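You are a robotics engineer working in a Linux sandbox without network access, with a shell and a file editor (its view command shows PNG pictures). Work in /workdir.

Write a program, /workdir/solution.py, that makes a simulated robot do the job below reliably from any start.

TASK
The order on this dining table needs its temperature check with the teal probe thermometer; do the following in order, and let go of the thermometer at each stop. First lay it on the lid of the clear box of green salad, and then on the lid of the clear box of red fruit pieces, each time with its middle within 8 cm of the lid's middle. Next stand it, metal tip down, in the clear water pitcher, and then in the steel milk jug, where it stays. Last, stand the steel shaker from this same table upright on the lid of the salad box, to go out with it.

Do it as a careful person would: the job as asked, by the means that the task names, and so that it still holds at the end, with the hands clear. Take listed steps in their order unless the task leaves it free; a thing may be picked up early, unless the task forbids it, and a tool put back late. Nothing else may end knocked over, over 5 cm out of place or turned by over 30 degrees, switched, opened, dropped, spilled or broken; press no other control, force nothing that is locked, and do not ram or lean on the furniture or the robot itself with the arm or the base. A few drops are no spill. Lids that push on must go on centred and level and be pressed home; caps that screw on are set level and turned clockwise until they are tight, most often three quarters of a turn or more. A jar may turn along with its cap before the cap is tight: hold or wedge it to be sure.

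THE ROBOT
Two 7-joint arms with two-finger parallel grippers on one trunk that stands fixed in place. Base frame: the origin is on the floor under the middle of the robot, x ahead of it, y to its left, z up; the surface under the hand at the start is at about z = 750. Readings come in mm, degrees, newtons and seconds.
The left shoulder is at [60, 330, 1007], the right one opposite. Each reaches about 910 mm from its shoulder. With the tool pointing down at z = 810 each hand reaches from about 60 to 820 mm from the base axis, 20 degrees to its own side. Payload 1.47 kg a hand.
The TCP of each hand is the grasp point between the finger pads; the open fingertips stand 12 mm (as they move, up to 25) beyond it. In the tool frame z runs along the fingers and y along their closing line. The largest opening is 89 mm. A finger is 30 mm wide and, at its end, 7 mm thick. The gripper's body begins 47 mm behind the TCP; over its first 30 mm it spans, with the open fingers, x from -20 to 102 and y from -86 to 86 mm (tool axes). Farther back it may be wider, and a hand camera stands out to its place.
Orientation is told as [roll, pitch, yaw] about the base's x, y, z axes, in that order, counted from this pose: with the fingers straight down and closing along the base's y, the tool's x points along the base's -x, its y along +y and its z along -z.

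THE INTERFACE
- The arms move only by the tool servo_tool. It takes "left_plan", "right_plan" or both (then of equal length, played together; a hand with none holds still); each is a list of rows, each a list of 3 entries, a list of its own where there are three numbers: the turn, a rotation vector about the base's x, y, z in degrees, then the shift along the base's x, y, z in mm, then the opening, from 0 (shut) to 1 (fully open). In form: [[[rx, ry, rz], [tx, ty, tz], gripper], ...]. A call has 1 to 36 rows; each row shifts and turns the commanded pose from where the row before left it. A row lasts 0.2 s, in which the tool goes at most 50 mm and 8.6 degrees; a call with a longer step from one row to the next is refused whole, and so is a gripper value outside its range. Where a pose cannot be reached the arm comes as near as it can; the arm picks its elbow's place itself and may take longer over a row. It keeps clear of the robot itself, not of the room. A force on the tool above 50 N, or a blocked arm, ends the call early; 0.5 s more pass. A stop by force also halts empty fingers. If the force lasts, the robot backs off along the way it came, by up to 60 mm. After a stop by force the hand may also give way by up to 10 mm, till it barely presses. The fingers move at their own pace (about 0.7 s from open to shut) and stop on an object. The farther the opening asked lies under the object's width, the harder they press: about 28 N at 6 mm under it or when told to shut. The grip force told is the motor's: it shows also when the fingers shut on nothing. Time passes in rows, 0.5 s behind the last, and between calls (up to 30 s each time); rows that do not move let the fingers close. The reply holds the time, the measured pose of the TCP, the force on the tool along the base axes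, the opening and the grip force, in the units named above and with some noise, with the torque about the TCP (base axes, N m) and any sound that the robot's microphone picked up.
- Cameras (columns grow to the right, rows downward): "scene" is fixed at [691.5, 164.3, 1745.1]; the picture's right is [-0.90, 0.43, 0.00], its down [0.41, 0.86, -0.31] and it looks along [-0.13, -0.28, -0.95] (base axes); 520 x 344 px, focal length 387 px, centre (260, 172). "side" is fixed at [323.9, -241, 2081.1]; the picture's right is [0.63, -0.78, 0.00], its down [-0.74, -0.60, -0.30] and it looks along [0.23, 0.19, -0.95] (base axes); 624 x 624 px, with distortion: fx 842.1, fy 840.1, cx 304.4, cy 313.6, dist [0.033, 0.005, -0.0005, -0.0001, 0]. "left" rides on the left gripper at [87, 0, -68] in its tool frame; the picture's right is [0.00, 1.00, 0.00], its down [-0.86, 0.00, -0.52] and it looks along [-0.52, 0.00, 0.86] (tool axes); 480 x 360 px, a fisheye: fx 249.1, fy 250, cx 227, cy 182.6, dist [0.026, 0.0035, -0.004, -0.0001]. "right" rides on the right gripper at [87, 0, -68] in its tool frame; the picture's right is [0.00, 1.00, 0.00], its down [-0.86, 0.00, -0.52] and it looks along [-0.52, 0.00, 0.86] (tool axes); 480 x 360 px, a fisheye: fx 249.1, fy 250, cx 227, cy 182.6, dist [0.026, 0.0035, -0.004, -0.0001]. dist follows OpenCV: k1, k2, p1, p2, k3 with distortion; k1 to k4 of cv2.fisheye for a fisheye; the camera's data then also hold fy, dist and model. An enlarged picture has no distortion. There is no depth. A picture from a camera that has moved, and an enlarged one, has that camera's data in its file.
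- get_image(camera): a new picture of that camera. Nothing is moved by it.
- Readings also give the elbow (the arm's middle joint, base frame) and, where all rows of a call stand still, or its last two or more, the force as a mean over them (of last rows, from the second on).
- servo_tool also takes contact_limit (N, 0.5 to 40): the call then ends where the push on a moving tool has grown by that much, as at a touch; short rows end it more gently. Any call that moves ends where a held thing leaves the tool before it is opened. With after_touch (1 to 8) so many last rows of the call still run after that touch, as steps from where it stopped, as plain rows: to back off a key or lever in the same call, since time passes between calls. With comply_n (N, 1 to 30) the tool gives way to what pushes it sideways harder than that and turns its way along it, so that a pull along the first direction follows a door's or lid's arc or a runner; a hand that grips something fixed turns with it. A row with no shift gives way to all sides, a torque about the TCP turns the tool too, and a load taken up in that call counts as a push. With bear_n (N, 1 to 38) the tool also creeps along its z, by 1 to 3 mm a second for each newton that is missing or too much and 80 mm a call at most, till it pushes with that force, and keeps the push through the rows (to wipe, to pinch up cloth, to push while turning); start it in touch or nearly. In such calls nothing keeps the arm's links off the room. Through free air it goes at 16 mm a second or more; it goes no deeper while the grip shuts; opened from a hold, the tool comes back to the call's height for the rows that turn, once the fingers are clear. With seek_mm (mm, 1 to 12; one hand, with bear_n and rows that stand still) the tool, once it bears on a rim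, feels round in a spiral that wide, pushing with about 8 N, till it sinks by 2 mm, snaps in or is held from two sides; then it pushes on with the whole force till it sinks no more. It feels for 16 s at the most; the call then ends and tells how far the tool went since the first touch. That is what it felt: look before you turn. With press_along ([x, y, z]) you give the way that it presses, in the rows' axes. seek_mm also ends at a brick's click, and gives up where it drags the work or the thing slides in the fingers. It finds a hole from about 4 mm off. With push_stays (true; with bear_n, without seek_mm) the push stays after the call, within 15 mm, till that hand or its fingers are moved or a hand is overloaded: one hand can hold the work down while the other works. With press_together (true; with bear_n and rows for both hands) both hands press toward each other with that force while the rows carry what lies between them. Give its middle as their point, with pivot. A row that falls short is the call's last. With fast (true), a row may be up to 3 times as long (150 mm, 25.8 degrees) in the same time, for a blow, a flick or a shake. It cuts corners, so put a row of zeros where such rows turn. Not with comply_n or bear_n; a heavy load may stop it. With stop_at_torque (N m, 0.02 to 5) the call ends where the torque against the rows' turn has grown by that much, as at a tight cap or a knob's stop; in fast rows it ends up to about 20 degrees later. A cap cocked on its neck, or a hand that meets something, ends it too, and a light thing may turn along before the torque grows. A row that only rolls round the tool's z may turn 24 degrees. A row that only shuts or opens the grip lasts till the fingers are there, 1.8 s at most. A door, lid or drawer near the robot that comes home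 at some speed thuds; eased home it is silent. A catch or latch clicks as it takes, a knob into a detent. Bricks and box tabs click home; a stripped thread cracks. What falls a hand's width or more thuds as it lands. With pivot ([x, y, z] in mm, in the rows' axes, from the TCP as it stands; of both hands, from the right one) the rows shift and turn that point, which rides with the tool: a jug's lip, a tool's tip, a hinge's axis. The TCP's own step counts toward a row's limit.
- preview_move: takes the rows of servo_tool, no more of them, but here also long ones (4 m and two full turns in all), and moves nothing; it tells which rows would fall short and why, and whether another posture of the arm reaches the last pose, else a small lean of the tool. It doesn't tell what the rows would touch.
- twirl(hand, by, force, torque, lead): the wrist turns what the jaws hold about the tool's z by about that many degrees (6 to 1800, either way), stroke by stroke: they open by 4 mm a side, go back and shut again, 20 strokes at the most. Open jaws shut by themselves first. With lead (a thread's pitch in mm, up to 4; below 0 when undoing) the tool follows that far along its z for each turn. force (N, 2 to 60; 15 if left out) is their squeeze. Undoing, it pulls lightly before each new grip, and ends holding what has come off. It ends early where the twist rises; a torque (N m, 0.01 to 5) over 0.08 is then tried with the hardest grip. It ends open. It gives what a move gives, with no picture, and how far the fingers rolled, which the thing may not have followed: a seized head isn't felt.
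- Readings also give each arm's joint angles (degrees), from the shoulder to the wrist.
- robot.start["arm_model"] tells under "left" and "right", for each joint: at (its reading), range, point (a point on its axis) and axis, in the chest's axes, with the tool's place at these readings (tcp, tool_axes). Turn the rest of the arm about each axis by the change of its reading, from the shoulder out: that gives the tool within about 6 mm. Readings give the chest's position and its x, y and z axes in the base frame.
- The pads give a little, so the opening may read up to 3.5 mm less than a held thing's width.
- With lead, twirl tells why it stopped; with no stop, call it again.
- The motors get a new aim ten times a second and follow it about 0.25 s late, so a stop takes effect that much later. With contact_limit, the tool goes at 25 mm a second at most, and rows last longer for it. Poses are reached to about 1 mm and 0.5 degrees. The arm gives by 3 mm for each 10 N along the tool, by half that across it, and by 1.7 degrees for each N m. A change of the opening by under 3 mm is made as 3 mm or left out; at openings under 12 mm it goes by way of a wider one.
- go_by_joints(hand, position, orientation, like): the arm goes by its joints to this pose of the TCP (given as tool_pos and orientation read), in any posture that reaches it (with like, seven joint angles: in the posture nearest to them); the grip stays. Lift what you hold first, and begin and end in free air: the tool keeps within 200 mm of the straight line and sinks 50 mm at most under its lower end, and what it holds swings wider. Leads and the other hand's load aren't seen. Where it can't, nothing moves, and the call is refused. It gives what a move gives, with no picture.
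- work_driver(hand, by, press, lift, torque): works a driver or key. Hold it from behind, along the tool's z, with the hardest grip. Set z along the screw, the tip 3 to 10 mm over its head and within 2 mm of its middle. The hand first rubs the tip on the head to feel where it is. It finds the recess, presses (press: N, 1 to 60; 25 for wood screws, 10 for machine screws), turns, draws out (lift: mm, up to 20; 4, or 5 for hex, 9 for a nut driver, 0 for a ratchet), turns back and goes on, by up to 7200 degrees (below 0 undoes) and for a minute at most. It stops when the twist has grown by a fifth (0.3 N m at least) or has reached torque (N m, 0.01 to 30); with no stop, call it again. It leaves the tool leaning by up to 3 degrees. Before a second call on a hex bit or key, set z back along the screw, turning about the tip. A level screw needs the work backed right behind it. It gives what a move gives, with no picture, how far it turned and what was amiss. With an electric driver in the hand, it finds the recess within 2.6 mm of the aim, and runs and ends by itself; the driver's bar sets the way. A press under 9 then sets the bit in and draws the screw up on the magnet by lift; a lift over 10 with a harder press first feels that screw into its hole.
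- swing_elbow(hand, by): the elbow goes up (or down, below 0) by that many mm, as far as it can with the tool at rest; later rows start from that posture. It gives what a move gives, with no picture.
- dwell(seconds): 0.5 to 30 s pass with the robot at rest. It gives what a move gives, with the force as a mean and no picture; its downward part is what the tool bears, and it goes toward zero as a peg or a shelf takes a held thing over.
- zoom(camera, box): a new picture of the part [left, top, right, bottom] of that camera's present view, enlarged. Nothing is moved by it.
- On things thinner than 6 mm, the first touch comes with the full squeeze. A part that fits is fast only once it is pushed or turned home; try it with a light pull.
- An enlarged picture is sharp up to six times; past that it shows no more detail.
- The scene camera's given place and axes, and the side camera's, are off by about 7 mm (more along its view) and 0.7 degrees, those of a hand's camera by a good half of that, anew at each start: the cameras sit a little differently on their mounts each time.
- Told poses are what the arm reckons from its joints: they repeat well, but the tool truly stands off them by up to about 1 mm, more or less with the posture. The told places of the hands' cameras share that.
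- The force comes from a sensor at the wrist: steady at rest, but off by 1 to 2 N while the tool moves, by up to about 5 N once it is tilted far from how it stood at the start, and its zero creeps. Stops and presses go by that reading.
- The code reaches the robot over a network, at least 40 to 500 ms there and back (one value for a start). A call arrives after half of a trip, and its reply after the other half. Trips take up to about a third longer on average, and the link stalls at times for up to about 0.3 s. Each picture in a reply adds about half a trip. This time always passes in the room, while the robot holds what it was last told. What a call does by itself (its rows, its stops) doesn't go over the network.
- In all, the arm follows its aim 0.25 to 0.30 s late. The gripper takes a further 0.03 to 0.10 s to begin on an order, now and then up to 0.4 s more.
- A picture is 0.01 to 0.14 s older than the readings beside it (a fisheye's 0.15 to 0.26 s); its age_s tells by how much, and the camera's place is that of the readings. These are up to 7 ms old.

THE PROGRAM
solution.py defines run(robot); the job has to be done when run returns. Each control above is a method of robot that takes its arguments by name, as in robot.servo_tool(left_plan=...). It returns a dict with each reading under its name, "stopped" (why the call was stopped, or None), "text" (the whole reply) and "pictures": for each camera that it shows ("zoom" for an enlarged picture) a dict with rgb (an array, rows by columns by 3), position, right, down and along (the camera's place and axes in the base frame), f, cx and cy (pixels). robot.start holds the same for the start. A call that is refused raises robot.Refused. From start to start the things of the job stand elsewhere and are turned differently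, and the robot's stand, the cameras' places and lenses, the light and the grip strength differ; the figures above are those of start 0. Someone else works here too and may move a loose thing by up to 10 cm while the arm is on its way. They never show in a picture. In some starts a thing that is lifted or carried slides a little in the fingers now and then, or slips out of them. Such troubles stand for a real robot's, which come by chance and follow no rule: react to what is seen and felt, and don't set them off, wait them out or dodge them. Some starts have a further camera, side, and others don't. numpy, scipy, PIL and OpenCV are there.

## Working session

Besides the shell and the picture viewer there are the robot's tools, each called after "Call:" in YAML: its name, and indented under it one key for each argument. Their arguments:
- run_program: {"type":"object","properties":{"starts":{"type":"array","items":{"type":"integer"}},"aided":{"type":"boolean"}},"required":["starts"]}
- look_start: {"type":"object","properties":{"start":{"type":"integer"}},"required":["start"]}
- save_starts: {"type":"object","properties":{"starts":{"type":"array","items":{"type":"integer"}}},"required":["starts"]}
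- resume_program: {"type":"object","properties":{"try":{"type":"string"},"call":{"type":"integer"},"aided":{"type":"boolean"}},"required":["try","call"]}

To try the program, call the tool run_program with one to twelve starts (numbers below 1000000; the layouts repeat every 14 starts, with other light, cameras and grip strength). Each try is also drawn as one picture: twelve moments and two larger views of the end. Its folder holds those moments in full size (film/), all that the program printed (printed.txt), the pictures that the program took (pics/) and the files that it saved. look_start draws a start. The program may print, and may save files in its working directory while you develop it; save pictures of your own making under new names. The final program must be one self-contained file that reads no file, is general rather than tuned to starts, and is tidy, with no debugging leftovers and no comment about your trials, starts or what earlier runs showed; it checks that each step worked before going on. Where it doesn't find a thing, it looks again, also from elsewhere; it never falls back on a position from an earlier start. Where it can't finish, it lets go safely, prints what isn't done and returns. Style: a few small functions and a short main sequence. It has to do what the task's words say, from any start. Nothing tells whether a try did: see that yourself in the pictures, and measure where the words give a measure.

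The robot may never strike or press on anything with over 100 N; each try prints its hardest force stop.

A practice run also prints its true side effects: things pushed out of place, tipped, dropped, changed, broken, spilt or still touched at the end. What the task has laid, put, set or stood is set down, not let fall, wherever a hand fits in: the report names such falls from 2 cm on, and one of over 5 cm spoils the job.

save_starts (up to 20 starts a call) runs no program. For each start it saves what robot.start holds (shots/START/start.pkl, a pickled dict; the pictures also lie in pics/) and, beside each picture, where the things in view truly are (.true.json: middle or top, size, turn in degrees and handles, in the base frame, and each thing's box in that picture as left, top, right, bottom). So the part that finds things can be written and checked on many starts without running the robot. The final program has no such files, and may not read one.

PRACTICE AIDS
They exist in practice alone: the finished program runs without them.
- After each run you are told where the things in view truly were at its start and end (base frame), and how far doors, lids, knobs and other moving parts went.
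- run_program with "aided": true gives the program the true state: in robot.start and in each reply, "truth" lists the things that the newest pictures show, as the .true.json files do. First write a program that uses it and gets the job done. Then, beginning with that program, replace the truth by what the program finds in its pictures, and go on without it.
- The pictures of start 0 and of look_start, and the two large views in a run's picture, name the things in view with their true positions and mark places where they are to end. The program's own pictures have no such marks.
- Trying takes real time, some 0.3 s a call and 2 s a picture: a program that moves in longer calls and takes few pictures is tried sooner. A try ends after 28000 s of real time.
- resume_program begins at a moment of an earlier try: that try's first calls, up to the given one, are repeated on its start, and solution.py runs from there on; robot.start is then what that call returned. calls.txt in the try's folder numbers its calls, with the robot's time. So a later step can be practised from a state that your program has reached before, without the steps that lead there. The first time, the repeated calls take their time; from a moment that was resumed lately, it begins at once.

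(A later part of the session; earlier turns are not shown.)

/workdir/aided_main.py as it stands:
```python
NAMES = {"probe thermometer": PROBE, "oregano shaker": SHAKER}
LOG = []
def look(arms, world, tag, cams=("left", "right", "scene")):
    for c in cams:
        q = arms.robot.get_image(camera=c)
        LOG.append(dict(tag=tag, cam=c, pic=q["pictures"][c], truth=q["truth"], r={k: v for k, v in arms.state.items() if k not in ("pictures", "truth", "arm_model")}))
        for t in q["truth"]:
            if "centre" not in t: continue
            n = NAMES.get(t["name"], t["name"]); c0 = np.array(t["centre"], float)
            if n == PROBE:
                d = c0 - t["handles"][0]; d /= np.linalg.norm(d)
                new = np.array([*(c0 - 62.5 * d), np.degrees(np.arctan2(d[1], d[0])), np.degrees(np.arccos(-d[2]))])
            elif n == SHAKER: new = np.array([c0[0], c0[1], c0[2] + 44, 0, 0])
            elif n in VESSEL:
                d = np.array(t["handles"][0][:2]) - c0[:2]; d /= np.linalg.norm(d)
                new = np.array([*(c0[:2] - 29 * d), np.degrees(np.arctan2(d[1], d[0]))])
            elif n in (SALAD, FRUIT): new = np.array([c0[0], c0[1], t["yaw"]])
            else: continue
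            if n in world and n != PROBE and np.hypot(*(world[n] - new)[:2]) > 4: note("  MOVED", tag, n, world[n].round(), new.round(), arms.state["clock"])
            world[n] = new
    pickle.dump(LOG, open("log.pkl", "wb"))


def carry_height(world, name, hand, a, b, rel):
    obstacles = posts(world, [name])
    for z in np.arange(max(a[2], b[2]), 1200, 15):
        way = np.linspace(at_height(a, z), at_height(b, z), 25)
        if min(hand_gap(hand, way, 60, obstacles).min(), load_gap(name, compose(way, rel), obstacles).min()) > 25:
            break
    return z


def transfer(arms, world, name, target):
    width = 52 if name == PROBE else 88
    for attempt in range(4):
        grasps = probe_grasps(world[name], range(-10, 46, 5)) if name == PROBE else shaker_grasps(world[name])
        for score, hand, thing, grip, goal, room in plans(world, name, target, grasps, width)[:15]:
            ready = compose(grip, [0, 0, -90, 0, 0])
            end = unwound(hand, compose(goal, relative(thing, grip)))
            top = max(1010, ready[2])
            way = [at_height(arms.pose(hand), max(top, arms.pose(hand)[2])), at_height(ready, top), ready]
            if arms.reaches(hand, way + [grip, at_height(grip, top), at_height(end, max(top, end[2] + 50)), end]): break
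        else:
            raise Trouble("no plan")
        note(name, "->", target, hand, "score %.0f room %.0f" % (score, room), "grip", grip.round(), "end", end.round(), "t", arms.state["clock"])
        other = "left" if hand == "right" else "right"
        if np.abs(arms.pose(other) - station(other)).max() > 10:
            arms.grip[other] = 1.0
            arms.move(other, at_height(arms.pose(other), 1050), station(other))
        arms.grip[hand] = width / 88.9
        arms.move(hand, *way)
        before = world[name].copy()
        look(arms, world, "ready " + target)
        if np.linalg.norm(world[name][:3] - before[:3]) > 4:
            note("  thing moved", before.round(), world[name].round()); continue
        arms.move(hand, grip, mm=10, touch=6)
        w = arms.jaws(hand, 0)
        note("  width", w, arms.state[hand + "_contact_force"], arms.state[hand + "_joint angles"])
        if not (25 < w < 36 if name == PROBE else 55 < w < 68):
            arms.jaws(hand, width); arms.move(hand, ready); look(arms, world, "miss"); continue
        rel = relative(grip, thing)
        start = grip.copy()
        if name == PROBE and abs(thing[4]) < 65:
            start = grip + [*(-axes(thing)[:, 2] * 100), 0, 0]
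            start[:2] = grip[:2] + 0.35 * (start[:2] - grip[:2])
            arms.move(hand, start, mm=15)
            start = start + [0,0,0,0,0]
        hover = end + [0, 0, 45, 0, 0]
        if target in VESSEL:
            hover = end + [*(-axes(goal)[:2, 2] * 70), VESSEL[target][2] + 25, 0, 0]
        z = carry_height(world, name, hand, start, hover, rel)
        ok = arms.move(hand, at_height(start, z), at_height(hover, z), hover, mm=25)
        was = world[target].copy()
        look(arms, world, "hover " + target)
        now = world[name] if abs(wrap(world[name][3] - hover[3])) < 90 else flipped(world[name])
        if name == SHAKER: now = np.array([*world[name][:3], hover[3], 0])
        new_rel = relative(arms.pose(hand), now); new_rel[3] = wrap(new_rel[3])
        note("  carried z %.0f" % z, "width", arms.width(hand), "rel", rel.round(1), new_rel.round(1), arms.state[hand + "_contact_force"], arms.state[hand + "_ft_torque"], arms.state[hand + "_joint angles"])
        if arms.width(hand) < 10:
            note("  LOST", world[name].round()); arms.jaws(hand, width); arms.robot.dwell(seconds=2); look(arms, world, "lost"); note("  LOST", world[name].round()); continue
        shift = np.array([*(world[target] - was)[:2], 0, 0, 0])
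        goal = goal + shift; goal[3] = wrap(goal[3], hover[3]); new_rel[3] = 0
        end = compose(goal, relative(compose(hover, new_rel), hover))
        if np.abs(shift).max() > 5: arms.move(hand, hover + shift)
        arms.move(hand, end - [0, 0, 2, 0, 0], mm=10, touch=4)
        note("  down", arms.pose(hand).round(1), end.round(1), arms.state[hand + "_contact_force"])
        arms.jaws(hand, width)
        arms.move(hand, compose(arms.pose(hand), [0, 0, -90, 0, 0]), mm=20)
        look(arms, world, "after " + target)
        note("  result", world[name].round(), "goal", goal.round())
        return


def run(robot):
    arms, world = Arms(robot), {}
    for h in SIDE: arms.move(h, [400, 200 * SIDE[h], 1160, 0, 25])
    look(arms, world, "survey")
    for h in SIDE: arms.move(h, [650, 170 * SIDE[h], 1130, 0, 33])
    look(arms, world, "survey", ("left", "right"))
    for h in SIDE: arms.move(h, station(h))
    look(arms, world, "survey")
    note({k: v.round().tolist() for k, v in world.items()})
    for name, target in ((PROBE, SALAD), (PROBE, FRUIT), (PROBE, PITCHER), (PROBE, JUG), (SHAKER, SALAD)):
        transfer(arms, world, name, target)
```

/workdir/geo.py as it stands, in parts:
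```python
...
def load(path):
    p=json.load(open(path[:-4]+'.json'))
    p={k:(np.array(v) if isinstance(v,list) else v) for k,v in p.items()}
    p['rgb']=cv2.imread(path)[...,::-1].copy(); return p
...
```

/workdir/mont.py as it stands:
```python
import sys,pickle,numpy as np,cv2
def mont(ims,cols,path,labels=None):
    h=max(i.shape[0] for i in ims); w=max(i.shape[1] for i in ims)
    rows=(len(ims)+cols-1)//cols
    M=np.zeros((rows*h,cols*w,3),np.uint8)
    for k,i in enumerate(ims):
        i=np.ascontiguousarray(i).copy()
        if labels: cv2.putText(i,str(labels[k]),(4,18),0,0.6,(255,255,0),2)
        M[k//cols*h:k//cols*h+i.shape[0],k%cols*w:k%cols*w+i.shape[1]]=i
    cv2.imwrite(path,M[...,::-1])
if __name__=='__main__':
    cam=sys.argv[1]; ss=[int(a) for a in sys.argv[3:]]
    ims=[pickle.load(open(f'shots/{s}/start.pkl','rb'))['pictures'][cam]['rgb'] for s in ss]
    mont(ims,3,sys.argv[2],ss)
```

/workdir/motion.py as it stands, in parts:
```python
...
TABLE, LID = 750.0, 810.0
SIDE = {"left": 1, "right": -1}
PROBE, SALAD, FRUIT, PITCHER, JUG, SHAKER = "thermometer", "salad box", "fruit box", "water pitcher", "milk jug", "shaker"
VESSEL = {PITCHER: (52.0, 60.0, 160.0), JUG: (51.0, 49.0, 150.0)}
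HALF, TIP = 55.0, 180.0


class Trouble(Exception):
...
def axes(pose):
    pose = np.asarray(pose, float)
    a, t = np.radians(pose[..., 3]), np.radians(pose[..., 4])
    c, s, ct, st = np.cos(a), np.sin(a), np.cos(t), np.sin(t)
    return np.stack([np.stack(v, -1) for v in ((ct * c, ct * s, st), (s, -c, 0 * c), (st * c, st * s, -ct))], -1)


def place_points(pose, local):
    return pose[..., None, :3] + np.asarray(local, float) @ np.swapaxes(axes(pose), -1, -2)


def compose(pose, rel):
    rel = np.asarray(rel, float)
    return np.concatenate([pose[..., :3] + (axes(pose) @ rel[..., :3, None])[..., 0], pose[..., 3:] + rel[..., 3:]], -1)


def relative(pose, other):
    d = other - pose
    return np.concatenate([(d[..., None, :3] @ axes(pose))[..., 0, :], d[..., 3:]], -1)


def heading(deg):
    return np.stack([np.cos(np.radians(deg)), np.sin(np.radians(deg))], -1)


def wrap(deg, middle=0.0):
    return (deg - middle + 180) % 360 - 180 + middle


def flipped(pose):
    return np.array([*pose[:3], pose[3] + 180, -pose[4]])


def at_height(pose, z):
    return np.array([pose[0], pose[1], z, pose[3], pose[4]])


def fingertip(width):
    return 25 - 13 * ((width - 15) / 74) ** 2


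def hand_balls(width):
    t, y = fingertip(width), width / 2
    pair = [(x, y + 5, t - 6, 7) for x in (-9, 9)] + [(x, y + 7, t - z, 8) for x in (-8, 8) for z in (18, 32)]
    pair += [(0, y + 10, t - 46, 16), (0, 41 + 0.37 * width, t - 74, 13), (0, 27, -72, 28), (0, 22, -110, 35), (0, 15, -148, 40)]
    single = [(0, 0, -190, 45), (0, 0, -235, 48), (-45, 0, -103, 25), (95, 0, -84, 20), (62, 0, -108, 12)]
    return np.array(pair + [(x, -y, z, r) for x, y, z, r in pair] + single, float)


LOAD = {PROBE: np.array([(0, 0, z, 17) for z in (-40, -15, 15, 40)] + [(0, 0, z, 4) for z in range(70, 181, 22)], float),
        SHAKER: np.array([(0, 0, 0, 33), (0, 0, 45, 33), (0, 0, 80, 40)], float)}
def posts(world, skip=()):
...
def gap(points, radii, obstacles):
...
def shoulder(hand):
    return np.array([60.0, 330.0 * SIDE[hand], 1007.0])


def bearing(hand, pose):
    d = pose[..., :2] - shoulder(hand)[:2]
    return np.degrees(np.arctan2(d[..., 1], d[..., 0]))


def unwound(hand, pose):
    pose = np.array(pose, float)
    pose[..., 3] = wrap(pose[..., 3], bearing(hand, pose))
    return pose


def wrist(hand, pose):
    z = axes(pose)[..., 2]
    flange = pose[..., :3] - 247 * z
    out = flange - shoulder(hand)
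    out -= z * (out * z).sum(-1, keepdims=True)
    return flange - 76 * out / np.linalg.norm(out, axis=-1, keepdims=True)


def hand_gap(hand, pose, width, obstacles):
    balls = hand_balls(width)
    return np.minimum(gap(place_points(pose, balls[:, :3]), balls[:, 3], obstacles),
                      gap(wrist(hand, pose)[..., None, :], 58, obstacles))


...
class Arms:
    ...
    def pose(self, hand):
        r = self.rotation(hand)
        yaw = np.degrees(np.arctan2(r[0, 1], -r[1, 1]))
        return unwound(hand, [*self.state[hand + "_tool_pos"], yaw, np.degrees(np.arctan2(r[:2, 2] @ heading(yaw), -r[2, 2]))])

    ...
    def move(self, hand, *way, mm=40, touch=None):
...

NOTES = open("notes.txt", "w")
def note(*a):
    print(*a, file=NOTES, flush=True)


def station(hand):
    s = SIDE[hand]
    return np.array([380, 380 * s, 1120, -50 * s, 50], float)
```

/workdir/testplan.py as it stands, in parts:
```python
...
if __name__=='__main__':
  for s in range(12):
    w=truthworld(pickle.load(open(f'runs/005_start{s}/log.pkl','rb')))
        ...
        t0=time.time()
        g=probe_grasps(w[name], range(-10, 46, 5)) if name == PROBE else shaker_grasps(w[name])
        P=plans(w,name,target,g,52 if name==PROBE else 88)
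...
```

```bash
cd /workdir; for s in 5 8; do grep -v "meet the other" runs/006_start$s/notes.txt | cut -c1-260; done
```

```text
{'thermometer': [526.0, -211.0, 760.0, 180.0, 90.0], 'salad box': [512.0, -32.0, -122.0], 'fruit box': [358.0, 105.0, 178.0], 'shaker': [440.0, 230.0, 859.0, 0.0, 0.0], 'water pitcher': [540.0, -300.0, -90.0], 'milk jug': [827.0, -119.0, 167.0]}
thermometer -> salad box right score 101 room 13 grip [ 473. -211.  782.   -0.   30.] end [483. -49. 842.  30.  30.] t 26.2
stopped stopped in row 10 (right hand): the force on the tool changed by as much as was asked; the commanded pose now lies on the row's line, as far along as  [ 4.736e+02 -2.110e+02  7.843e+02 -2.000e-01  2.990e+01] [ 473.1 -211.   781.6   -0.    30. ]
  width 0.0 [-1.4, 0.2, 6.8] [-104.0, -18.6, 121.0, 158.2, -17.5, -17.7, 40.5]
thermometer -> salad box right score 114 room 14 grip [ 483. -159.  781.  -12.   20.] end [485. -48. 841.  30.  20.] t 43.9
  width 31.9 [-0.6, 0.3, 1.2] [-14.6, 15.7, 35.1, 139.6, -63.5, 21.0, 88.9]
  carried z 886 width 31.9 rel [  41.     0.    37.2  360.  -110. ] [  43.    -0.8   37.7   -0.3 -110.2] [-0.1, -0.1, -0.6] [-0.01, 0.01, 0.01] [-12.4, 4.7, 45.7, 135.0, -10.5, 21.8, 11.8]
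stopped stopped in row 5 (right hand): the force on the tool changed by as much as was asked; the commanded pose now lies on the row's line, as far along as t [483.5 -48.5 840.5  29.9  20.1] [483.5 -49.3 838.5  30.   20.2]
  down [483.5 -48.5 840.5  29.9  20.1] [483.5 -49.3 840.5  30.   20.2] [0.0, 0.2, 0.6]
  result [ 528.  -22.  820. -150.   90.] goal [529. -22. 820.  30. -90.]
thermometer -> fruit box right score 147 room 94 grip [517. -28. 841.  30.  20.] end [361. 111. 841.  60.  20.] t 67.1
  width 31.9 [-0.2, 0.1, 0.5] [-6.1, 19.5, 38.3, 127.0, -34.2, 20.4, 29.1]
  carried z 886 width 31.9 rel [   5.3    0.    24.3    0.  -110. ] [ 6.000e+00 -8.000e-01  2.380e+01 -1.000e-01 -1.101e+02] [-0.2, -0.1, -0.6] [0.0, -0.02, 0.0] [-4.0, 14.5, 59.2, 129.1, -23.7, 24.9, 12.0]
stopped stopped in row 5 (right hand): the force on the tool changed by as much as was asked; the commanded pose now lies on the row's line, as far along as t [361.8 110.  840.3  60.2  20.1] [361.8 110.  838.3  60.   20.1]
  down [361.8 110.  840.3  60.2  20.1] [361.8 110.  840.3  60.   20.1] [-0.3, 0.3, 0.3]
  result [ 369.  123.  820. -120.   90.] goal [368. 122. 820.  60. -90.]
thermometer -> water pitcher right score 77 room 13 grip [388. 156. 839.  60.  -5.] end [ 578. -322.  958.  -30.   57.] t 89.8
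  width 31.9 [0.1, 0.1, 1.3] [18.1, 46.1, 51.4, 89.1, -36.7, 68.6, 17.7]
short [ 219.4 -495.3   19.8  -89.3   61.9]
  carried z 1143 width 31.9 rel [-36.9   0.   21.8  -0.  -85. ] [ -36.5   -0.8   21.9 -179.3   95.1] [0.0, 0.2, -1.2] [-0.02, 0.0, 0.01] [47.8, 48.9, 45.2, 20.2, -36.2, 120.7, 4.3]
short [ 107.8 -268.6 -142.   -39.5  -74.6]
  down [ 466.8  -52.3 1013.1    9.5  -48.7] [ 574.6 -320.9  873.1  -30.  -123.3] [0.0, 0.3, -0.6]
{'thermometer': [554.0, -2.0, 760.0, -175.0, 90.0], 'salad box': [587.0, 184.0, 138.0], 'fruit box': [402.0, 164.0, 118.0], 'shaker': [390.0, 330.0, 859.0, 0.0, 0.0], 'water pitcher': [490.0, -200.0, -90.0], 'milk jug': [706.0, -26.0, 30.0]}
thermometer -> salad box right score 146 room 49 grip [540.  -4. 781.   5.  25.] end [591. 188. 841.  40.  25.] t 23.9
  width 32.0 [0.0, 0.1, 0.4] [22.1, 28.9, 12.5, 117.7, -58.4, 20.0, 79.7]
  carried z 886 width 32.0 rel [   3.9    0.    25.4   -0.  -115. ] [   5.1    0.4   24.9   -0.4 -115.5] [-0.1, -0.1, -0.1] [-0.01, 0.02, 0.0] [23.0, 47.0, 31.2, 76.7, -36.3, 39.9, 24.6]
stopped stopped in row 5 (right hand): the force on the tool changed by as much as was asked; the commanded pose now lies on the row's line, as far along as t [591.  187.8 841.4  39.8  25.7] [590.3 187.3 838.3  40.   25.5]
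  down [591.  187.8 841.4  39.8  25.7] [590.3 187.3 840.3  40.   25.5] [-0.1, -0.1, 1.0]
  result [ 602.  198.  820. -140.   90.] goal [602. 197. 820.  40. -90.]
thermometer -> fruit box right score 147 room 102 grip [592. 189. 841.  40.  20.] end [405. 170. 841.  60.  20.] t 44.5
  width 32.0 [0.1, 0.2, 0.2] [25.7, 53.1, 29.4, 71.1, -34.9, 43.6, 22.9]
  carried z 886 width 32.0 rel [   5.3    0.    24.3   -0.  -110. ] [   7.1    0.3   23.6   -0.6 -110. ] [-0.1, -0.2, -0.3] [0.01, 0.0, -0.02] [13.4, 26.9, 44.6, 111.4, -30.5, 31.7, 15.0]
stopped stopped in row 5 (right hand): the force on the tool changed by as much as was asked; the commanded pose now lies on the row's line, as far along as t [404.1 169.6 840.   59.8  20. ] [404.3 168.7 837.8  60.   20. ]
  down [404.1 169.6 840.   59.8  20. ] [404.3 168.7 839.8  60.   20. ] [-0.2, 0.0, 0.4]
  result [ 412.  182.  820. -120.   90.] goal [412. 181. 820.  60. -90.]
preview right hand would fall short: row 3, 6 (row 3: the arm is stretched; short by 8.0 mm and 2.0 degrees; another posture of the arm reaches the last pose)
preview right hand would fall short: row 3 (row 3: the arm is stretched; short by 4.0 mm and 1.0 degrees; another posture of the arm reaches the last pose)
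preview right hand would fall short: row 3, 4, 6 (row 3: the arm is stretched; short by 17.0 mm and 6.0 degrees; another posture of the arm reaches the last pose)
preview right hand would fall short: row 3, 4, 6 (row 3: the arm is stretched; short by 21.0 mm and 6.0 degrees; another posture of the arm reaches the last pose)
```

View /workdir/runs/006_start1/film.png

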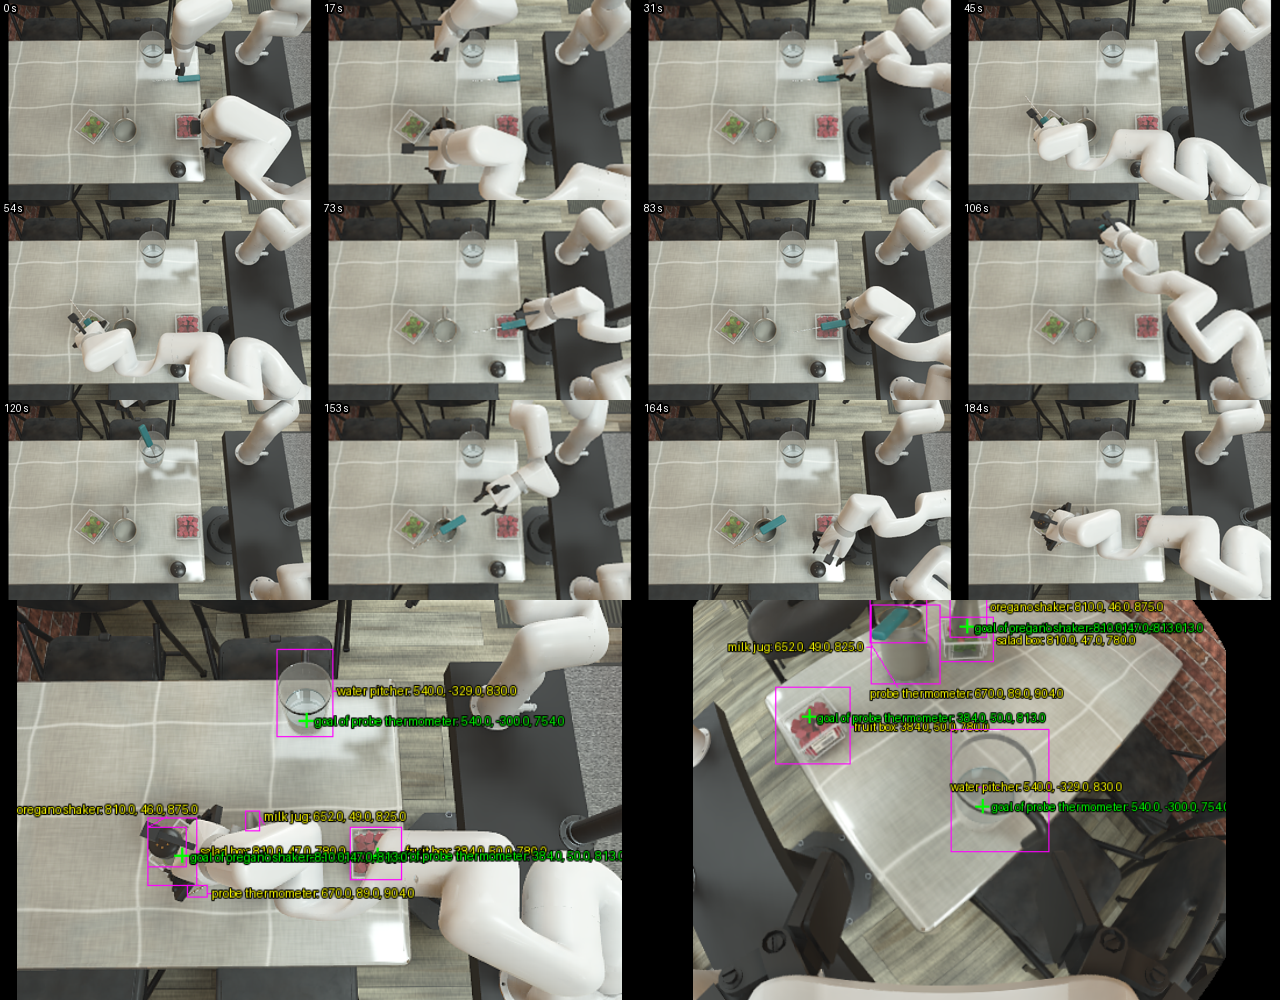

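```bash
cd /workdir; ls runs/006_start5/film; sed -n 14,34p runs/006_start5/calls.txt | tr '\n' ';'; python3 -c "
import pickle
from mont import mont
L=pickle.load(open('runs/006_start5/log.pkl','rb'))
for i,e in enumerate(L[:18]): print(i,e['tag'],e['cam'],e['r']['clock'],[(t['centre'],t['yaw']) for t in e['truth'] if 'probe' in t['name']])
mont([L[i]['pic']['rgb'] for i in range(8,14)],3,'v/a.png')
"
```

```text
00_0s.png
01_12s.png
02_26s.png
03_32s.png
04_44s.png
05_50s.png
06_67s.png
07_72s.png
08_83s.png
09_91s.png
10_106s.png
11_120s.png
14 27.2 s get_image;15 27.8 s preview_move;16 31.4 s servo_tool;17 31.6 s get_image;18 32.0 s get_image;19 32.4 s get_image;20 37.3 s servo_tool;21 39.1 s servo_tool;22 42.3 s servo_tool;23 43.9 s servo_tool;24 44.1 s get_image;25 44.5 s get_image;26 44.9 s get_image;27 45.6 s preview_move;28 48.6 s servo_tool;29 48.8 s get_image;30 49.2 s get_image;31 49.6 s get_image;32 54.2 s servo_tool;33 56.0 s servo_tool;34 59.4 s servo_tool;0 survey left 12.0 [([464.0, -211.0, 760.0], 0.0)]
1 survey right 12.0 [([464.0, -211.0, 760.0], 0.0)]
2 survey scene 12.0 [([464.0, -211.0, 760.0], 0.0)]
3 survey left 19.2 [([464.0, -211.0, 760.0], 0.0)]
4 survey right 19.2 [([464.0, -211.0, 760.0], 0.0)]
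5 survey left 26.2 [([464.0, -211.0, 760.0], 0.0)]
6 survey right 26.2 [([464.0, -211.0, 760.0], 0.0)]
7 survey scene 26.2 [([464.0, -211.0, 760.0], 0.0)]
8 ready salad box left 31.4 [([464.0, -211.0, 760.0], 0.0)]
9 ready salad box right 31.4 [([464.0, -211.0, 760.0], 0.0)]
10 ready salad box scene 31.4 [([464.0, -211.0, 760.0], 0.0)]
11 miss left 43.9 [([472.0, -157.0, 760.0], -12.0)]
12 miss right 43.9 [([472.0, -157.0, 760.0], -12.0)]
13 miss scene 43.9 [([472.0, -157.0, 760.0], -12.0)]
14 ready salad box left 48.6 [([472.0, -157.0, 760.0], -12.0)]
15 ready salad box right 48.6 [([472.0, -157.0, 760.0], -12.0)]
16 ready salad box scene 48.6 [([472.0, -157.0, 760.0], -12.0)]
17 hover salad box left 59.4 [([477.0, -51.0, 866.0], 30.0)]
```

View /workdir/v/a.png

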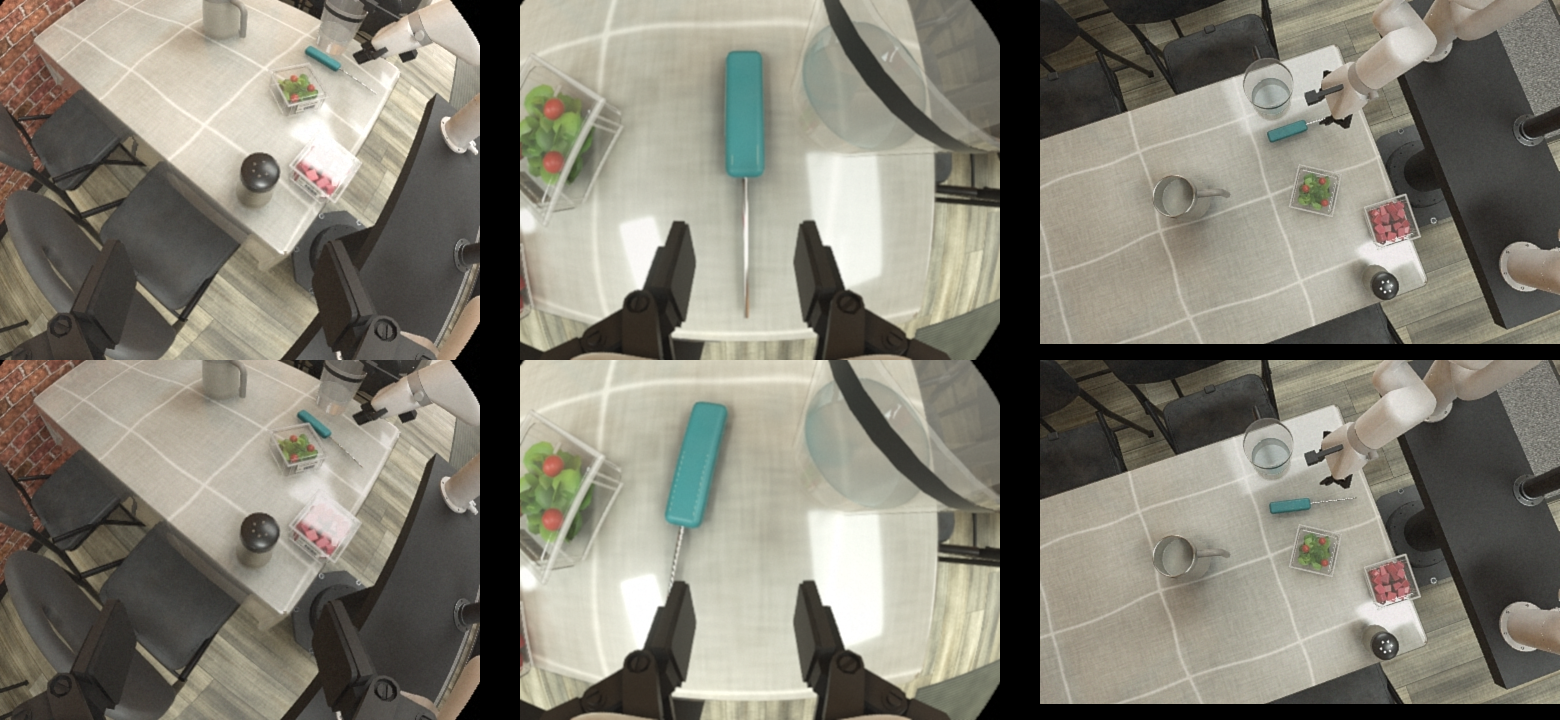

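```bash
cd /workdir; cat motion.py > solution.py; cat >> solution.py <<'E'
def run(robot):
    a=Arms(robot)
    def show(t): note(t,a.state['clock'],a.state['stopped'],a.pose('right').round(),a.state['right_joint angles'],a.state['right_elbow'])
    def gbj(h,p):
        p=unwound(h,p); az=bearing(h,p); s=-SIDE[h]
        like=[s*az,0,0,100,0,60,az-p[3]]
        e=Rotation.from_matrix(axes(p)@np.diag([-1.,1,-1])).as_euler('xyz',degrees=True)
        try:
            a.state=robot.go_by_joints(hand=h,position=p[:3].tolist(),orientation=e.tolist(),like=[float(v) for v in like]); note(a.state['text'][:200].split('clock')[0])
        except robot.Refused as x: note('refused',x)
        show('gbj')
    def swing():
        a.state=robot.swing_elbow(hand='right',by=300); note(a.state['text'][:200].split('clock')[0]); show('swing')
    a.move('left',station('left')); a.move('right',station('right')); show('st')
    swing()
    gbj('right',np.array([420,-120,1000,76,45.]))
    a.move('right',np.array([438,-60,960,76,45.])); show('down')
    swing()
    a.move('right',np.array([831,10,960,0,45.])); show('far')
    swing()
    a.move('right',np.array([438,-60,960,76,45.])); show('back')
    swing()
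    a.move('right',np.array([831,10,960,0,45.])); show('far')
    a.move('right',np.array([438,-60,960,76,45.])); show('back')
    gbj('right',np.array([438,-60,960,76,45.]))
    gbj('right',np.array([438,-60,980,-120,20.]))
    gbj('right',np.array([438,-60,980,170,20.]))
    gbj('right',np.array([831,10,980,0,45.]))
    gbj('right',np.array([350,100,980,50,40.]))
    gbj('right',np.array([500,-300,1100,0,-20.]))
    gbj('right',station('right'))
E
```

```text
(no output)
```

Call:
run_program:
  starts: [0]

```text
start 0: the program ran to its end; ended at 63 s after 19 calls; force stops 0; side effects: none; picture: runs/007_start0/film.png
truly, at the start (base frame, mm): probe thermometer middle [474.0, -134.0, 760.0], turned 77.0 degrees; salad box middle [868.0, 10.0, 780.0], turned 90.0 degrees; fruit box middle [598.0, 7.0, 780.0], turned -86.0 degrees; oregano shaker middle [490.0, 230.0, 815.0], turned 0.0 degrees; water pitcher middle [590.0, -329.0, 830.0], turned 0.0 degrees
truly, at the end (base frame, mm): probe thermometer middle [474.0, -134.0, 760.0], turned 77.0 degrees; salad box middle [868.0, 10.0, 780.0], turned 90.0 degrees; fruit box middle [598.0, 7.0, 780.0], turned -86.0 degrees; oregano shaker middle [490.0, 230.0, 815.0], turned 0.0 degrees; water pitcher middle [590.0, -329.0, 830.0], turned 0.0 degrees
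```

```bash
cd /workdir; grep -v '^$' runs/007_start0/notes.txt | cut -c1-250
```

```text
st 9.4 None [ 379. -380. 1120.   50.   50.] [11.9, -55.1, -35.3, 143.1, 18.4, 64.1, -71.0] [-144.9, -403.9, 1210.2]
swing 11.1 None [ 379. -380. 1120.   50.   50.] [-41.6, -40.1, -1.7, 139.3, 49.3, 86.2, -98.9] [-52.0, -232.9, 1264.8]
gbj 13.5 None [ 420. -120. 1000.   76.   45.] [33.4, -26.9, -16.2, 148.1, 47.5, 42.4, -90.5] [-5.0, -390.1, 1291.1]
down 14.6 None [438. -60. 959.  76.  45.] [41.5, -14.2, -15.0, 144.0, 61.8, 33.9, -98.5] [51.8, -355.0, 1304.1]
swing 15.6 None [437. -60. 959.  76.  45.] [41.5, -14.3, -14.9, 144.1, 62.0, 33.7, -98.6] [51.9, -355.0, 1302.8]
far 18.6 None [832.  10. 961.  -0.  45.] [47.9, 68.6, -53.3, 45.8, 34.9, 38.6, 20.0] [282.0, -147.0, 1084.9]
swing 20.1 None [832.  11. 962.  -0.  45.] [38.7, 60.8, -26.3, 47.7, -0.2, 34.5, 33.7] [292.1, -173.9, 1109.0]
back 23.7 None [439. -60. 959.  76.  45.] [-85.2, 36.5, 112.1, 148.9, 5.0, 16.4, -58.2] [121.9, -484.0, 1253.9]
swing 25.5 None [439. -59. 960.  76.  45.] [-119.3, 16.5, 147.1, 144.6, 56.0, 29.4, -95.0] [65.1, -379.1, 1300.0]
far 28.7 None [830.   9. 959.   0.  45.] [-129.1, -71.9, 116.8, 46.7, 47.3, 40.5, 15.8] [277.0, -137.9, 1076.0]
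back 31.6 None [437. -60. 959.  76.  45.] [-119.6, 16.6, 147.6, 144.8, 55.4, 29.2, -94.1] [63.9, -380.0, 1299.9]
gbj 36.5 None [438. -60. 960.  76.  45.] [76.3, -21.4, -47.2, 146.0, 45.2, 23.9, -87.0] [80.0, -410.9, 1293.0]
gbj 42.9 None [ 438.  -60.  980. -120.   20.] [66.5, 16.1, -31.5, 95.6, 0.1, 88.9, 154.4] [135.1, -226.9, 1275.9]
gbj 49.6 None [438. -60. 980. 170.  20.] [14.1, 11.3, 16.5, 100.5, 9.8, 84.2, -141.7] [160.0, -290.0, 1284.8]
gbj 54.2 None [831.  10. 981.   0.  45.] [30.0, 57.9, -6.6, 45.5, -23.2, 38.3, 41.7] [301.9, -197.1, 1117.9]
gbj 57.1 None [350. 100. 980.  50.  40.] [99.8, -12.6, -46.7, 140.0, -49.3, 12.6, 45.7] [101.9, -352.0, 1301.1]
gbj 59.9 None [ 500. -300. 1100.   -0.  -20.] [2.8, 11.7, 0.6, 78.9, 0.9, 109.5, 3.7] [170.0, -323.9, 1282.9]
gbj 62.5 None [ 379. -380. 1120.   50.   50.] [-14.5, -44.0, -19.3, 141.2, 37.5, 74.2, -88.2] [-106.9, -304.9, 1252.0]
```

```bash
cd /workdir; python3 - <<'E'
s=open('motion.py').read()
a=s.index('def hand_gap('); b=s.index('NOTES = open')
new='''def stretch(hand, pose):
    return np.linalg.norm(wrist(hand, pose) - shoulder(hand), axis=-1)


def hand_gap(hand, pose, width, obstacles):
    balls = hand_balls(width)
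    return np.minimum(gap(place_points(pose, balls[:, :3]), balls[:, 3], obstacles),
                      gap(wrist(hand, pose)[..., None, :], 58, obstacles))


def load_gap(name, pose, obstacles):
    return gap(place_points(pose, LOAD[name][:, :3]), LOAD[name][:, 3], obstacles)


def merit(hand, pose, room):
    reach, twist, tilt = stretch(hand, pose), np.abs(wrap(pose[..., 3] - bearing(hand, pose))), pose[..., 4]
    score = (np.minimum(room, 40) + 2 * np.minimum(room, 15) - 0.6 * np.maximum(reach - 580, 0) - 0.2 * np.maximum(300 - reach, 0)
             - 0.0015 * twist ** 2 - 0.01 * (tilt - 15) ** 2)
    fits = (room > 2) & (reach < 636) & (reach > 190) & (twist < 160) & (tilt > -31) & (tilt < 61)
    return np.where(fits, score, -np.inf)


def lying(pose):
    return abs(pose[4]) > 62


def probe_grasps(pose):
    out = []
    for p in (pose, flipped(pose)):
        if lying(p):
            for tilt in range(-10, 51, 5):
                t = np.radians(tilt)
                rise = fingertip(32) * np.cos(t) + 15 * abs(np.sin(t)) - 7
                for s in (-38, -25, -10, 10, 25, 40, 48):
                    spot = compose(p, [0, 0, s, 0, 0])
                    hand = np.array([*(spot[:2] - (rise - 3) * np.tan(t) * 0.5 * heading(p[3])), spot[2] + rise, p[3], tilt])
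                    out.append((p, hand, -0.1 * abs(s - 5)))
        else:
            for turn in (-30, -20, -10, 0, 10, 20, 30):
                grip = compose(p, [0, 0, -HALF + 17, 0, turn])
                out.append((p, compose(grip, [0, 0, -12, 0, 0]), -0.2 * abs(turn)))
    return out


def shaker_grasps(pose):
    return [(np.array([*pose[:3], yaw, 0.0]), compose(np.array([*pose[:3], yaw, tilt]), [0, 0, -2, 0, 0]), 0.0)
            for yaw in range(0, 360, 15) for tilt in range(0, 61, 10)]


def spots(name, target, at):
    yaw = np.arange(0, 360, 10.0)
    u, one = heading(yaw), np.ones(len(yaw))
    if name == SHAKER:
        return np.column_stack([at[0] * one, at[1] * one, (LID + 109) * one, yaw, 0 * one])
    if target in VESSEL:
        foot, rim, height = VESSEL[target]
        toe, span, rise = foot - 9, foot - 9 + rim - 9, height - 6
        lean = np.arctan2(span, rise) - np.arcsin(10 / np.hypot(span, rise))
        out = np.column_stack([at[:2] + (toe - TIP * np.sin(lean)) * u, (TABLE + 7 + TIP * np.cos(lean)) * one, yaw, np.degrees(lean) * one])
    else:
        out = np.column_stack([at[:2] - 20 * u, (LID + 10) * one, yaw, 90 * one])
    return np.vstack([out, [flipped(p) for p in out]])


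def clear_shift(name, pose):
    """The straight way from where a thing rests to free air."""
    z = axes(pose)[..., 2]
    stands = (name == PROBE) & (np.abs(pose[..., 4:]) <= 62)
    out = np.concatenate([-90 * z[..., :2], np.broadcast_to([182.0, 0, 0], z.shape)], -1)
    return np.where(stands, out, [0, 0, 45.0, 0, 0])


def line(way, step=20.0):
    out = [way[0]]
    for a, b in zip(way, way[1:]):
        out += list(np.linspace(a, b, int(max(np.linalg.norm((b - a)[:3]) / step, np.linalg.norm((b - a)[3:]) * 4 / step)) + 2)[1:])
    return np.array(out)


def approach(hand, grip):
    ready = compose(grip, [0, 0, -90, 0, 0])
    return [overhead(hand, ready, max(ready[2], 1000)), ready, grip]


def overhead(hand, pose, z=1100):
    high = at_height(pose, z)
    for _ in range(40):
        if stretch(hand, high) > 610:
            high[:2] -= 10 * heading(bearing(hand, high))
    return high


def support(world, name):
    return [n for n in (SALAD, FRUIT) if np.hypot(*(world[n][:2] - world[name][:2])) < 70 and world[name][2] > LID]


def placings(world, hand, name, target, rel):
    """Scores of all spots at the target for a hand that holds the thing at rel."""
    goals = spots(name, target, world[target])
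    there = posts(world, [name] if target in VESSEL else [name, target])
    ends = compose(goals, rel)
    width = OPEN[name]
    room = np.minimum(hand_gap(hand, ends, width, there), hand_gap(hand, compose(ends, [0, 0, -60, 0, 0]), width, there))
    score = merit(hand, ends, np.minimum(room, load_gap(name, goals, posts(world, [name, target])) + 10))
    score[stretch(hand, ends + clear_shift(name, goals)) > 636] = -np.inf
    ahead = np.array([g if g[4] > 0 else flipped(g) for g in goals])
    if target == FRUIT:
        near = "left" if world[PITCHER][1] > 0 else "right"
        again = compose(ahead, [21, 0, -47, 0, -45])
        score += 0.7 * np.maximum(merit(near, again, hand_gap(near, again, width, there)), -50)
    if target in VESSEL:
        inward = np.mean([at[:2] for at in world.values()], 0) - world[target][:2]
        score += -0.04 * heading(ahead[:, 3]) @ inward + 15 * (goals[:, 4] > 0)
    return goals, score


def plans(world, name, target):
    found = []
    here = posts(world, [name] + support(world, name))
    for hand in SIDE:
        for thing, grip, bonus in (probe_grasps if name == PROBE else shaker_grasps)(world[name]):
            grip = unwound(hand, grip)
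            way = np.vstack([line(approach(hand, grip), 30), line([grip, grip + clear_shift(name, thing)], 30)])
            room = hand_gap(hand, way, OPEN[name], here).min()
            first = merit(hand, grip, room)
            if np.isfinite(first) and stretch(hand, way).max() < 636:
                thing = np.array([*thing[:3], grip[3], thing[4]])
                score = placings(world, hand, name, target, relative(thing, grip))[1].max()
                if np.isfinite(score):
                    found.append((first + bonus + score, hand, thing, grip, room))
    return sorted(found, key=lambda f: -f[0])


def carry_way(world, hand, name, start, hover, rel):
    """The lowest way from start to hover that keeps hand and load clear of everything."""
    obstacles = np.vstack([posts(world, [name]), [600, 0, 2000, 2000, TABLE]])
    best = None
    for up, drop in sorted(np.ndindex(9, 9), key=sum):
        way = [start, start + [0, 0, 25 * up, 0, 0], hover + [0, 0, 25 * drop, 0, 0], hover]
        path = line(way[1:3])
        if stretch(hand, path).max() < 638:
            room = min(hand_gap(hand, path, 60, obstacles).min(), load_gap(name, compose(path, rel), obstacles).min())
            if room > 20:
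                return way[1:]
            if best is None or room > best[0] + 2:
                best = room, way[1:]
    if best is None or best[0] < 5:
        raise Trouble("no clear way")
    return best[1]


class Arms:
    def __init__(self, robot):
        self.robot, self.state = robot, robot.start
        self.grip = {h: 1.0 for h in SIDE}

    def rotation(self, hand):
        return Rotation.from_euler("xyz", self.state[hand + "_orientation"], degrees=True).as_matrix() @ np.diag([-1.0, 1, -1])

    def pose(self, hand):
        r = self.rotation(hand)
        yaw = np.degrees(np.arctan2(r[0, 1], -r[1, 1]))
        return unwound(hand, [*self.state[hand + "_tool_pos"], yaw, np.degrees(np.arctan2(r[:2, 2] @ heading(yaw), -r[2, 2]))])

    def width(self, hand):
        return self.state[hand + "_width"]

    def rows(self, hand, way, step):
        path = line([self.pose(hand)] + [unwound(hand, p) for p in way], step)
        turns = axes(path)
        turns[0] = self.rotation(hand)
        turns = Rotation.from_matrix(turns[1:] @ np.swapaxes(turns[:-1], 1, 2)).as_rotvec(degrees=True)
        return [[t.tolist(), s.tolist(), self.grip[hand]] for t, s in zip(turns, np.diff(path[:, :3], axis=0))]

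    def reaches(self, hand, *way):
        rows = next(r for r in (self.rows(hand, way, step) for step in (30, 45, 70, 110, 200)) if len(r) <= 36)
        text = self.robot.preview_move(**{hand + "_plan": rows})["text"]
        if "fall short" in text: note("  preview", text[:200])
        return "fall short" not in text

    def is_at(self, hand, pose):
        off = unwound(hand, pose) - self.pose(hand)
        return np.linalg.norm(off[:3]) < 6 and np.abs(off[3:]).max() < 3

    def move(self, hand, *way, step=30, touch=None):
        rows = self.rows(hand, way, 10 if touch else step)
        extra = {"contact_limit": touch} if touch else {}
        for i in range(0, len(rows), 36):
            self.state = self.robot.servo_tool(**{hand + "_plan": rows[i:i + 36]}, **extra)
            if self.state["stopped"]:
                note("  stopped", self.state["stopped"][:100], self.pose(hand).round(1), np.round(way[-1], 1))
                return False
        if not self.is_at(hand, way[-1]): note("  short", (unwound(hand, way[-1]) - self.pose(hand)).round(1), self.state[hand + "_joint angles"])
        return self.is_at(hand, way[-1])

    def by_joints(self, hand, pose):
        pose = unwound(hand, pose)
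        side = float(bearing(hand, pose))
        angles = Rotation.from_matrix(axes(pose) @ np.diag([-1.0, 1, -1])).as_euler("xyz", degrees=True)
        try:
            self.state = self.robot.go_by_joints(hand=hand, position=pose[:3].tolist(), orientation=angles.tolist(),
                                                 like=[-SIDE[hand] * side, 0, 0, 100, 0, 60, side - float(pose[3])])
        except self.robot.Refused as x:
            note("  refused", str(x)[:200], pose.round())
            return False
        return self.is_at(hand, pose)

    def fly(self, hand, pose):
        now = self.pose(hand)
        if now[2] < 1070:
            self.move(hand, overhead(hand, now, max(now[2], 1000)), overhead(hand, now))
        high = overhead(hand, pose, max(pose[2], 1100))
        return (self.by_joints(hand, high) or self.reaches(hand, high) and self.move(hand, high)) and (pose[2] >= 1100 or self.move(hand, pose))

    def raise_elbow(self, hand):
        try:
            self.state = self.robot.swing_elbow(hand=hand, by=250)
        except self.robot.Refused as x:
            note("  swing refused", x)

    def jaws(self, hand, width):
        self.grip[hand] = min(width / 88.9, 1.0)
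        self.state = self.robot.servo_tool(**{hand + "_plan": [[[0, 0, 0], [0, 0, 0], self.grip[hand]]]})
        return self.width(hand)


'''
s=s[:a]+new+s[b:]
s=s.replace('HALF, TIP = 55.0, 180.0','HALF, TIP = 55.0, 180.0\nOPEN = {PROBE: 54.0, SHAKER: 88.9}')
open('motion.py','w').write(s)
m=open('aided_main.py').read()
a=m.index('def carry_height'); b=m.index('def run(')
new='''def transfer(arms, world, name, target):
    width = OPEN[name]
    for attempt in range(5):
        P = plans(world, name, target)
        if not P: raise Trouble("no plan")
        for score, hand, thing, grip, room in P[:6]:
            other = "left" if hand == "right" else "right"
            if not arms.is_at(other, station(other)):
                arms.fly(other, station(other)); arms.jaws(other, 89)
            way = approach(hand, grip)
            if np.abs(arms.pose(hand) - way[1]).max() < 25 or arms.fly(hand, way[0]):
                if arms.reaches(hand, way[1], grip, grip + clear_shift(name, thing)): break
        else:
            raise Trouble("no plan")
        note(name, "->", target, hand, "score %.0f room %.0f" % (score, room), "grip", grip.round(), "t", arms.state["clock"])
        arms.jaws(hand, width)
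        ready = way[1]
        arms.move(hand, ready, touch=6)
        before = world[name].copy()
        look(arms, world, "ready " + target)
        if np.linalg.norm(world[name][:3] - before[:3]) > 4:
            note("  thing moved", before.round(), world[name].round()); continue
        ok = arms.move(hand, grip, touch=5)
        look(arms, world, "grip " + target, (hand, other))
        if not ok or np.linalg.norm(world[name][:3] - before[:3]) > 4:
            note("  thing moved late", before.round(), world[name].round()); arms.move(hand, ready); look(arms, world, "miss"); continue
        w = arms.jaws(hand, 0)
        note("  width", w, arms.state[hand + "_contact_force"], arms.state[hand + "_joint angles"])
        if not (25 < w < 36 if name == PROBE else 55 < w < 68):
            arms.jaws(hand, width); arms.move(hand, ready); look(arms, world, "miss"); continue
        rel = relative(grip, thing)
        start = grip + clear_shift(name, thing)
        ok = arms.move(hand, start, step=15)
        goals, sc = placings(world, hand, name, target, relative(thing, grip))
        if ok:
          for k in np.argsort(-sc)[:5]:
            goal = goals[k]; end = unwound(hand, compose(goal, relative(thing, grip)))
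            hover = end + clear_shift(name, goal)
            way = carry_way(world, hand, name, start, hover, rel)
            if arms.reaches(hand, *way, end): break
            arms.raise_elbow(hand)
            if arms.reaches(hand, *way, end): break
          else: raise Trouble("no carry")
          note("  way", [p.round().tolist() for p in way])
          ok = arms.move(hand, *way, step=25)
        def lost():
            note("  LOST", arms.state["clock"], arms.width(hand), arms.pose(hand).round()); arms.robot.dwell(seconds=2); look(arms, world, "lost"); note("  LOST", world[name].round(), [t for t in LOG[-1]["truth"] if NAMES.get(t["name"]) == name]); arms.jaws(hand, width)
        if not ok:
            if "leaves" in str(arms.state["stopped"]) or "left" in str(arms.state["stopped"]).replace("left hand", "") or arms.width(hand) < 20: lost(); continue
            raise Trouble("carry failed " + str(arms.state["stopped"]))
        was = world[target].copy()
        look(arms, world, "hover " + target)
        now = world[name] if abs(wrap(world[name][3] - hover[3])) < 90 else flipped(world[name])
        if name == SHAKER: now = np.array([*world[name][:3], hover[3], 0])
        new_rel = relative(arms.pose(hand), now); new_rel[3] = wrap(new_rel[3])
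        note("  carried width", arms.width(hand), "slide", (new_rel - rel).round(1), arms.state[hand + "_joint angles"])
        shift = np.array([*(world[target] - was)[:2], 0, 0, 0])
        goal = goal + shift; goal[3] = wrap(goal[3], hover[3]); new_rel[3] = 0
        end = compose(goal, relative(compose(hover, new_rel), hover))
        arms.move(hand, end + clear_shift(name, goal), end - [0, 0, 2, 0, 0], touch=4)
        if arms.width(hand) < 20: lost(); continue
        note("  down", (arms.pose(hand) - end).round(1), arms.state[hand + "_contact_force"])
        arms.jaws(hand, width)
        arms.move(hand, compose(arms.pose(hand), [0, 0, -90, 0, 0]), touch=6)
        look(arms, world, "after " + target)
        note("  result", world[name].round(), "goal", goal.round())
        return


'''
m=m[:a]+new+m[b:]
m=m.replace('for h in SIDE: arms.move(h, station(h))','for h in SIDE: arms.fly(h, station(h))').replace('if n in world and n != PROBE','if n in world and n not in (PROBE, SHAKER)')
open('aided_main.py','w').write(m)
t=open('testplan.py').read()
a=t.index("        g=probe_grasps")
t=t[:a]+'''        P=plans(w,name,target)
        if not P: print('   none',target); break
        sc,h,th,gr,room=P[0]; goals,scs=placings(w,h,name,target,relative(th,gr)); goal=goals[np.argmax(scs)]; end=unwound(h,compose(goal,relative(th,gr)))
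        way=carry_way(w,h,name,gr+clear_shift(name,th),end+clear_shift(name,goal),relative(gr,th))
        print('   ',target[:5],h[0],len(P),'%.0f room %.0f'%(sc,room),gr.round().astype(int),end.round().astype(int),int(way[0][2]),int(way[1][2]),'%.1fs'%(time.time()-t0))
        w[name]=goal
'''
t=t.replace("range(12)","(0,1,2,5,7,11)")
open('testplan.py','w').write(t)
E
python3 testplan.py; cat motion.py aided_main.py > solution.py
```

```text
0 jug [ 808.10404686 -157.47279204 -142.81529355]
    salad r 7 73 room 31 [ 476 -127  781   76   40] [833   4 841  10  40] 876 886 1.3s
    fruit l 9 108 room 31 [832   4 841  10  45] [592  43 841 -80  45] 885 885 0.7s
    water r 16 113 room 49 [609 -57 842 100  35] [ 556 -272  965  -40  -27] 886 1171 1.5s
    milk  r 10 142 room 28 [ 540 -258  960  -40   28] [ 749 -157  963    0   26] 1141 1145 0.1s
    salad l 48 81 room 116 [489 229 860  45  50] [867  11 920 -20  50] 905 965 0.9s
1 jug [649.99094964  77.93032521 -86.02750406]
/workdir/motion.py:90: RuntimeWarning: divide by zero encountered in divide
  out = np.hypot(p[..., 0] - x, p[..., 1] - y) - foot - (rim - foot) * np.clip((p[..., 2] - TABLE) / (top - TABLE), 0, 1)
Traceback (most recent call last):
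  File "/workdir/testplan.py", line 30, in <module>
    way=carry_way(w,h,name,gr+clear_shift(name,th),end+clear_shift(name,goal),relative(gr,th))
  File "/workdir/motion.py", line 266, in carry_way
    raise Trouble("no clear way")
motion.Trouble: no clear way
```

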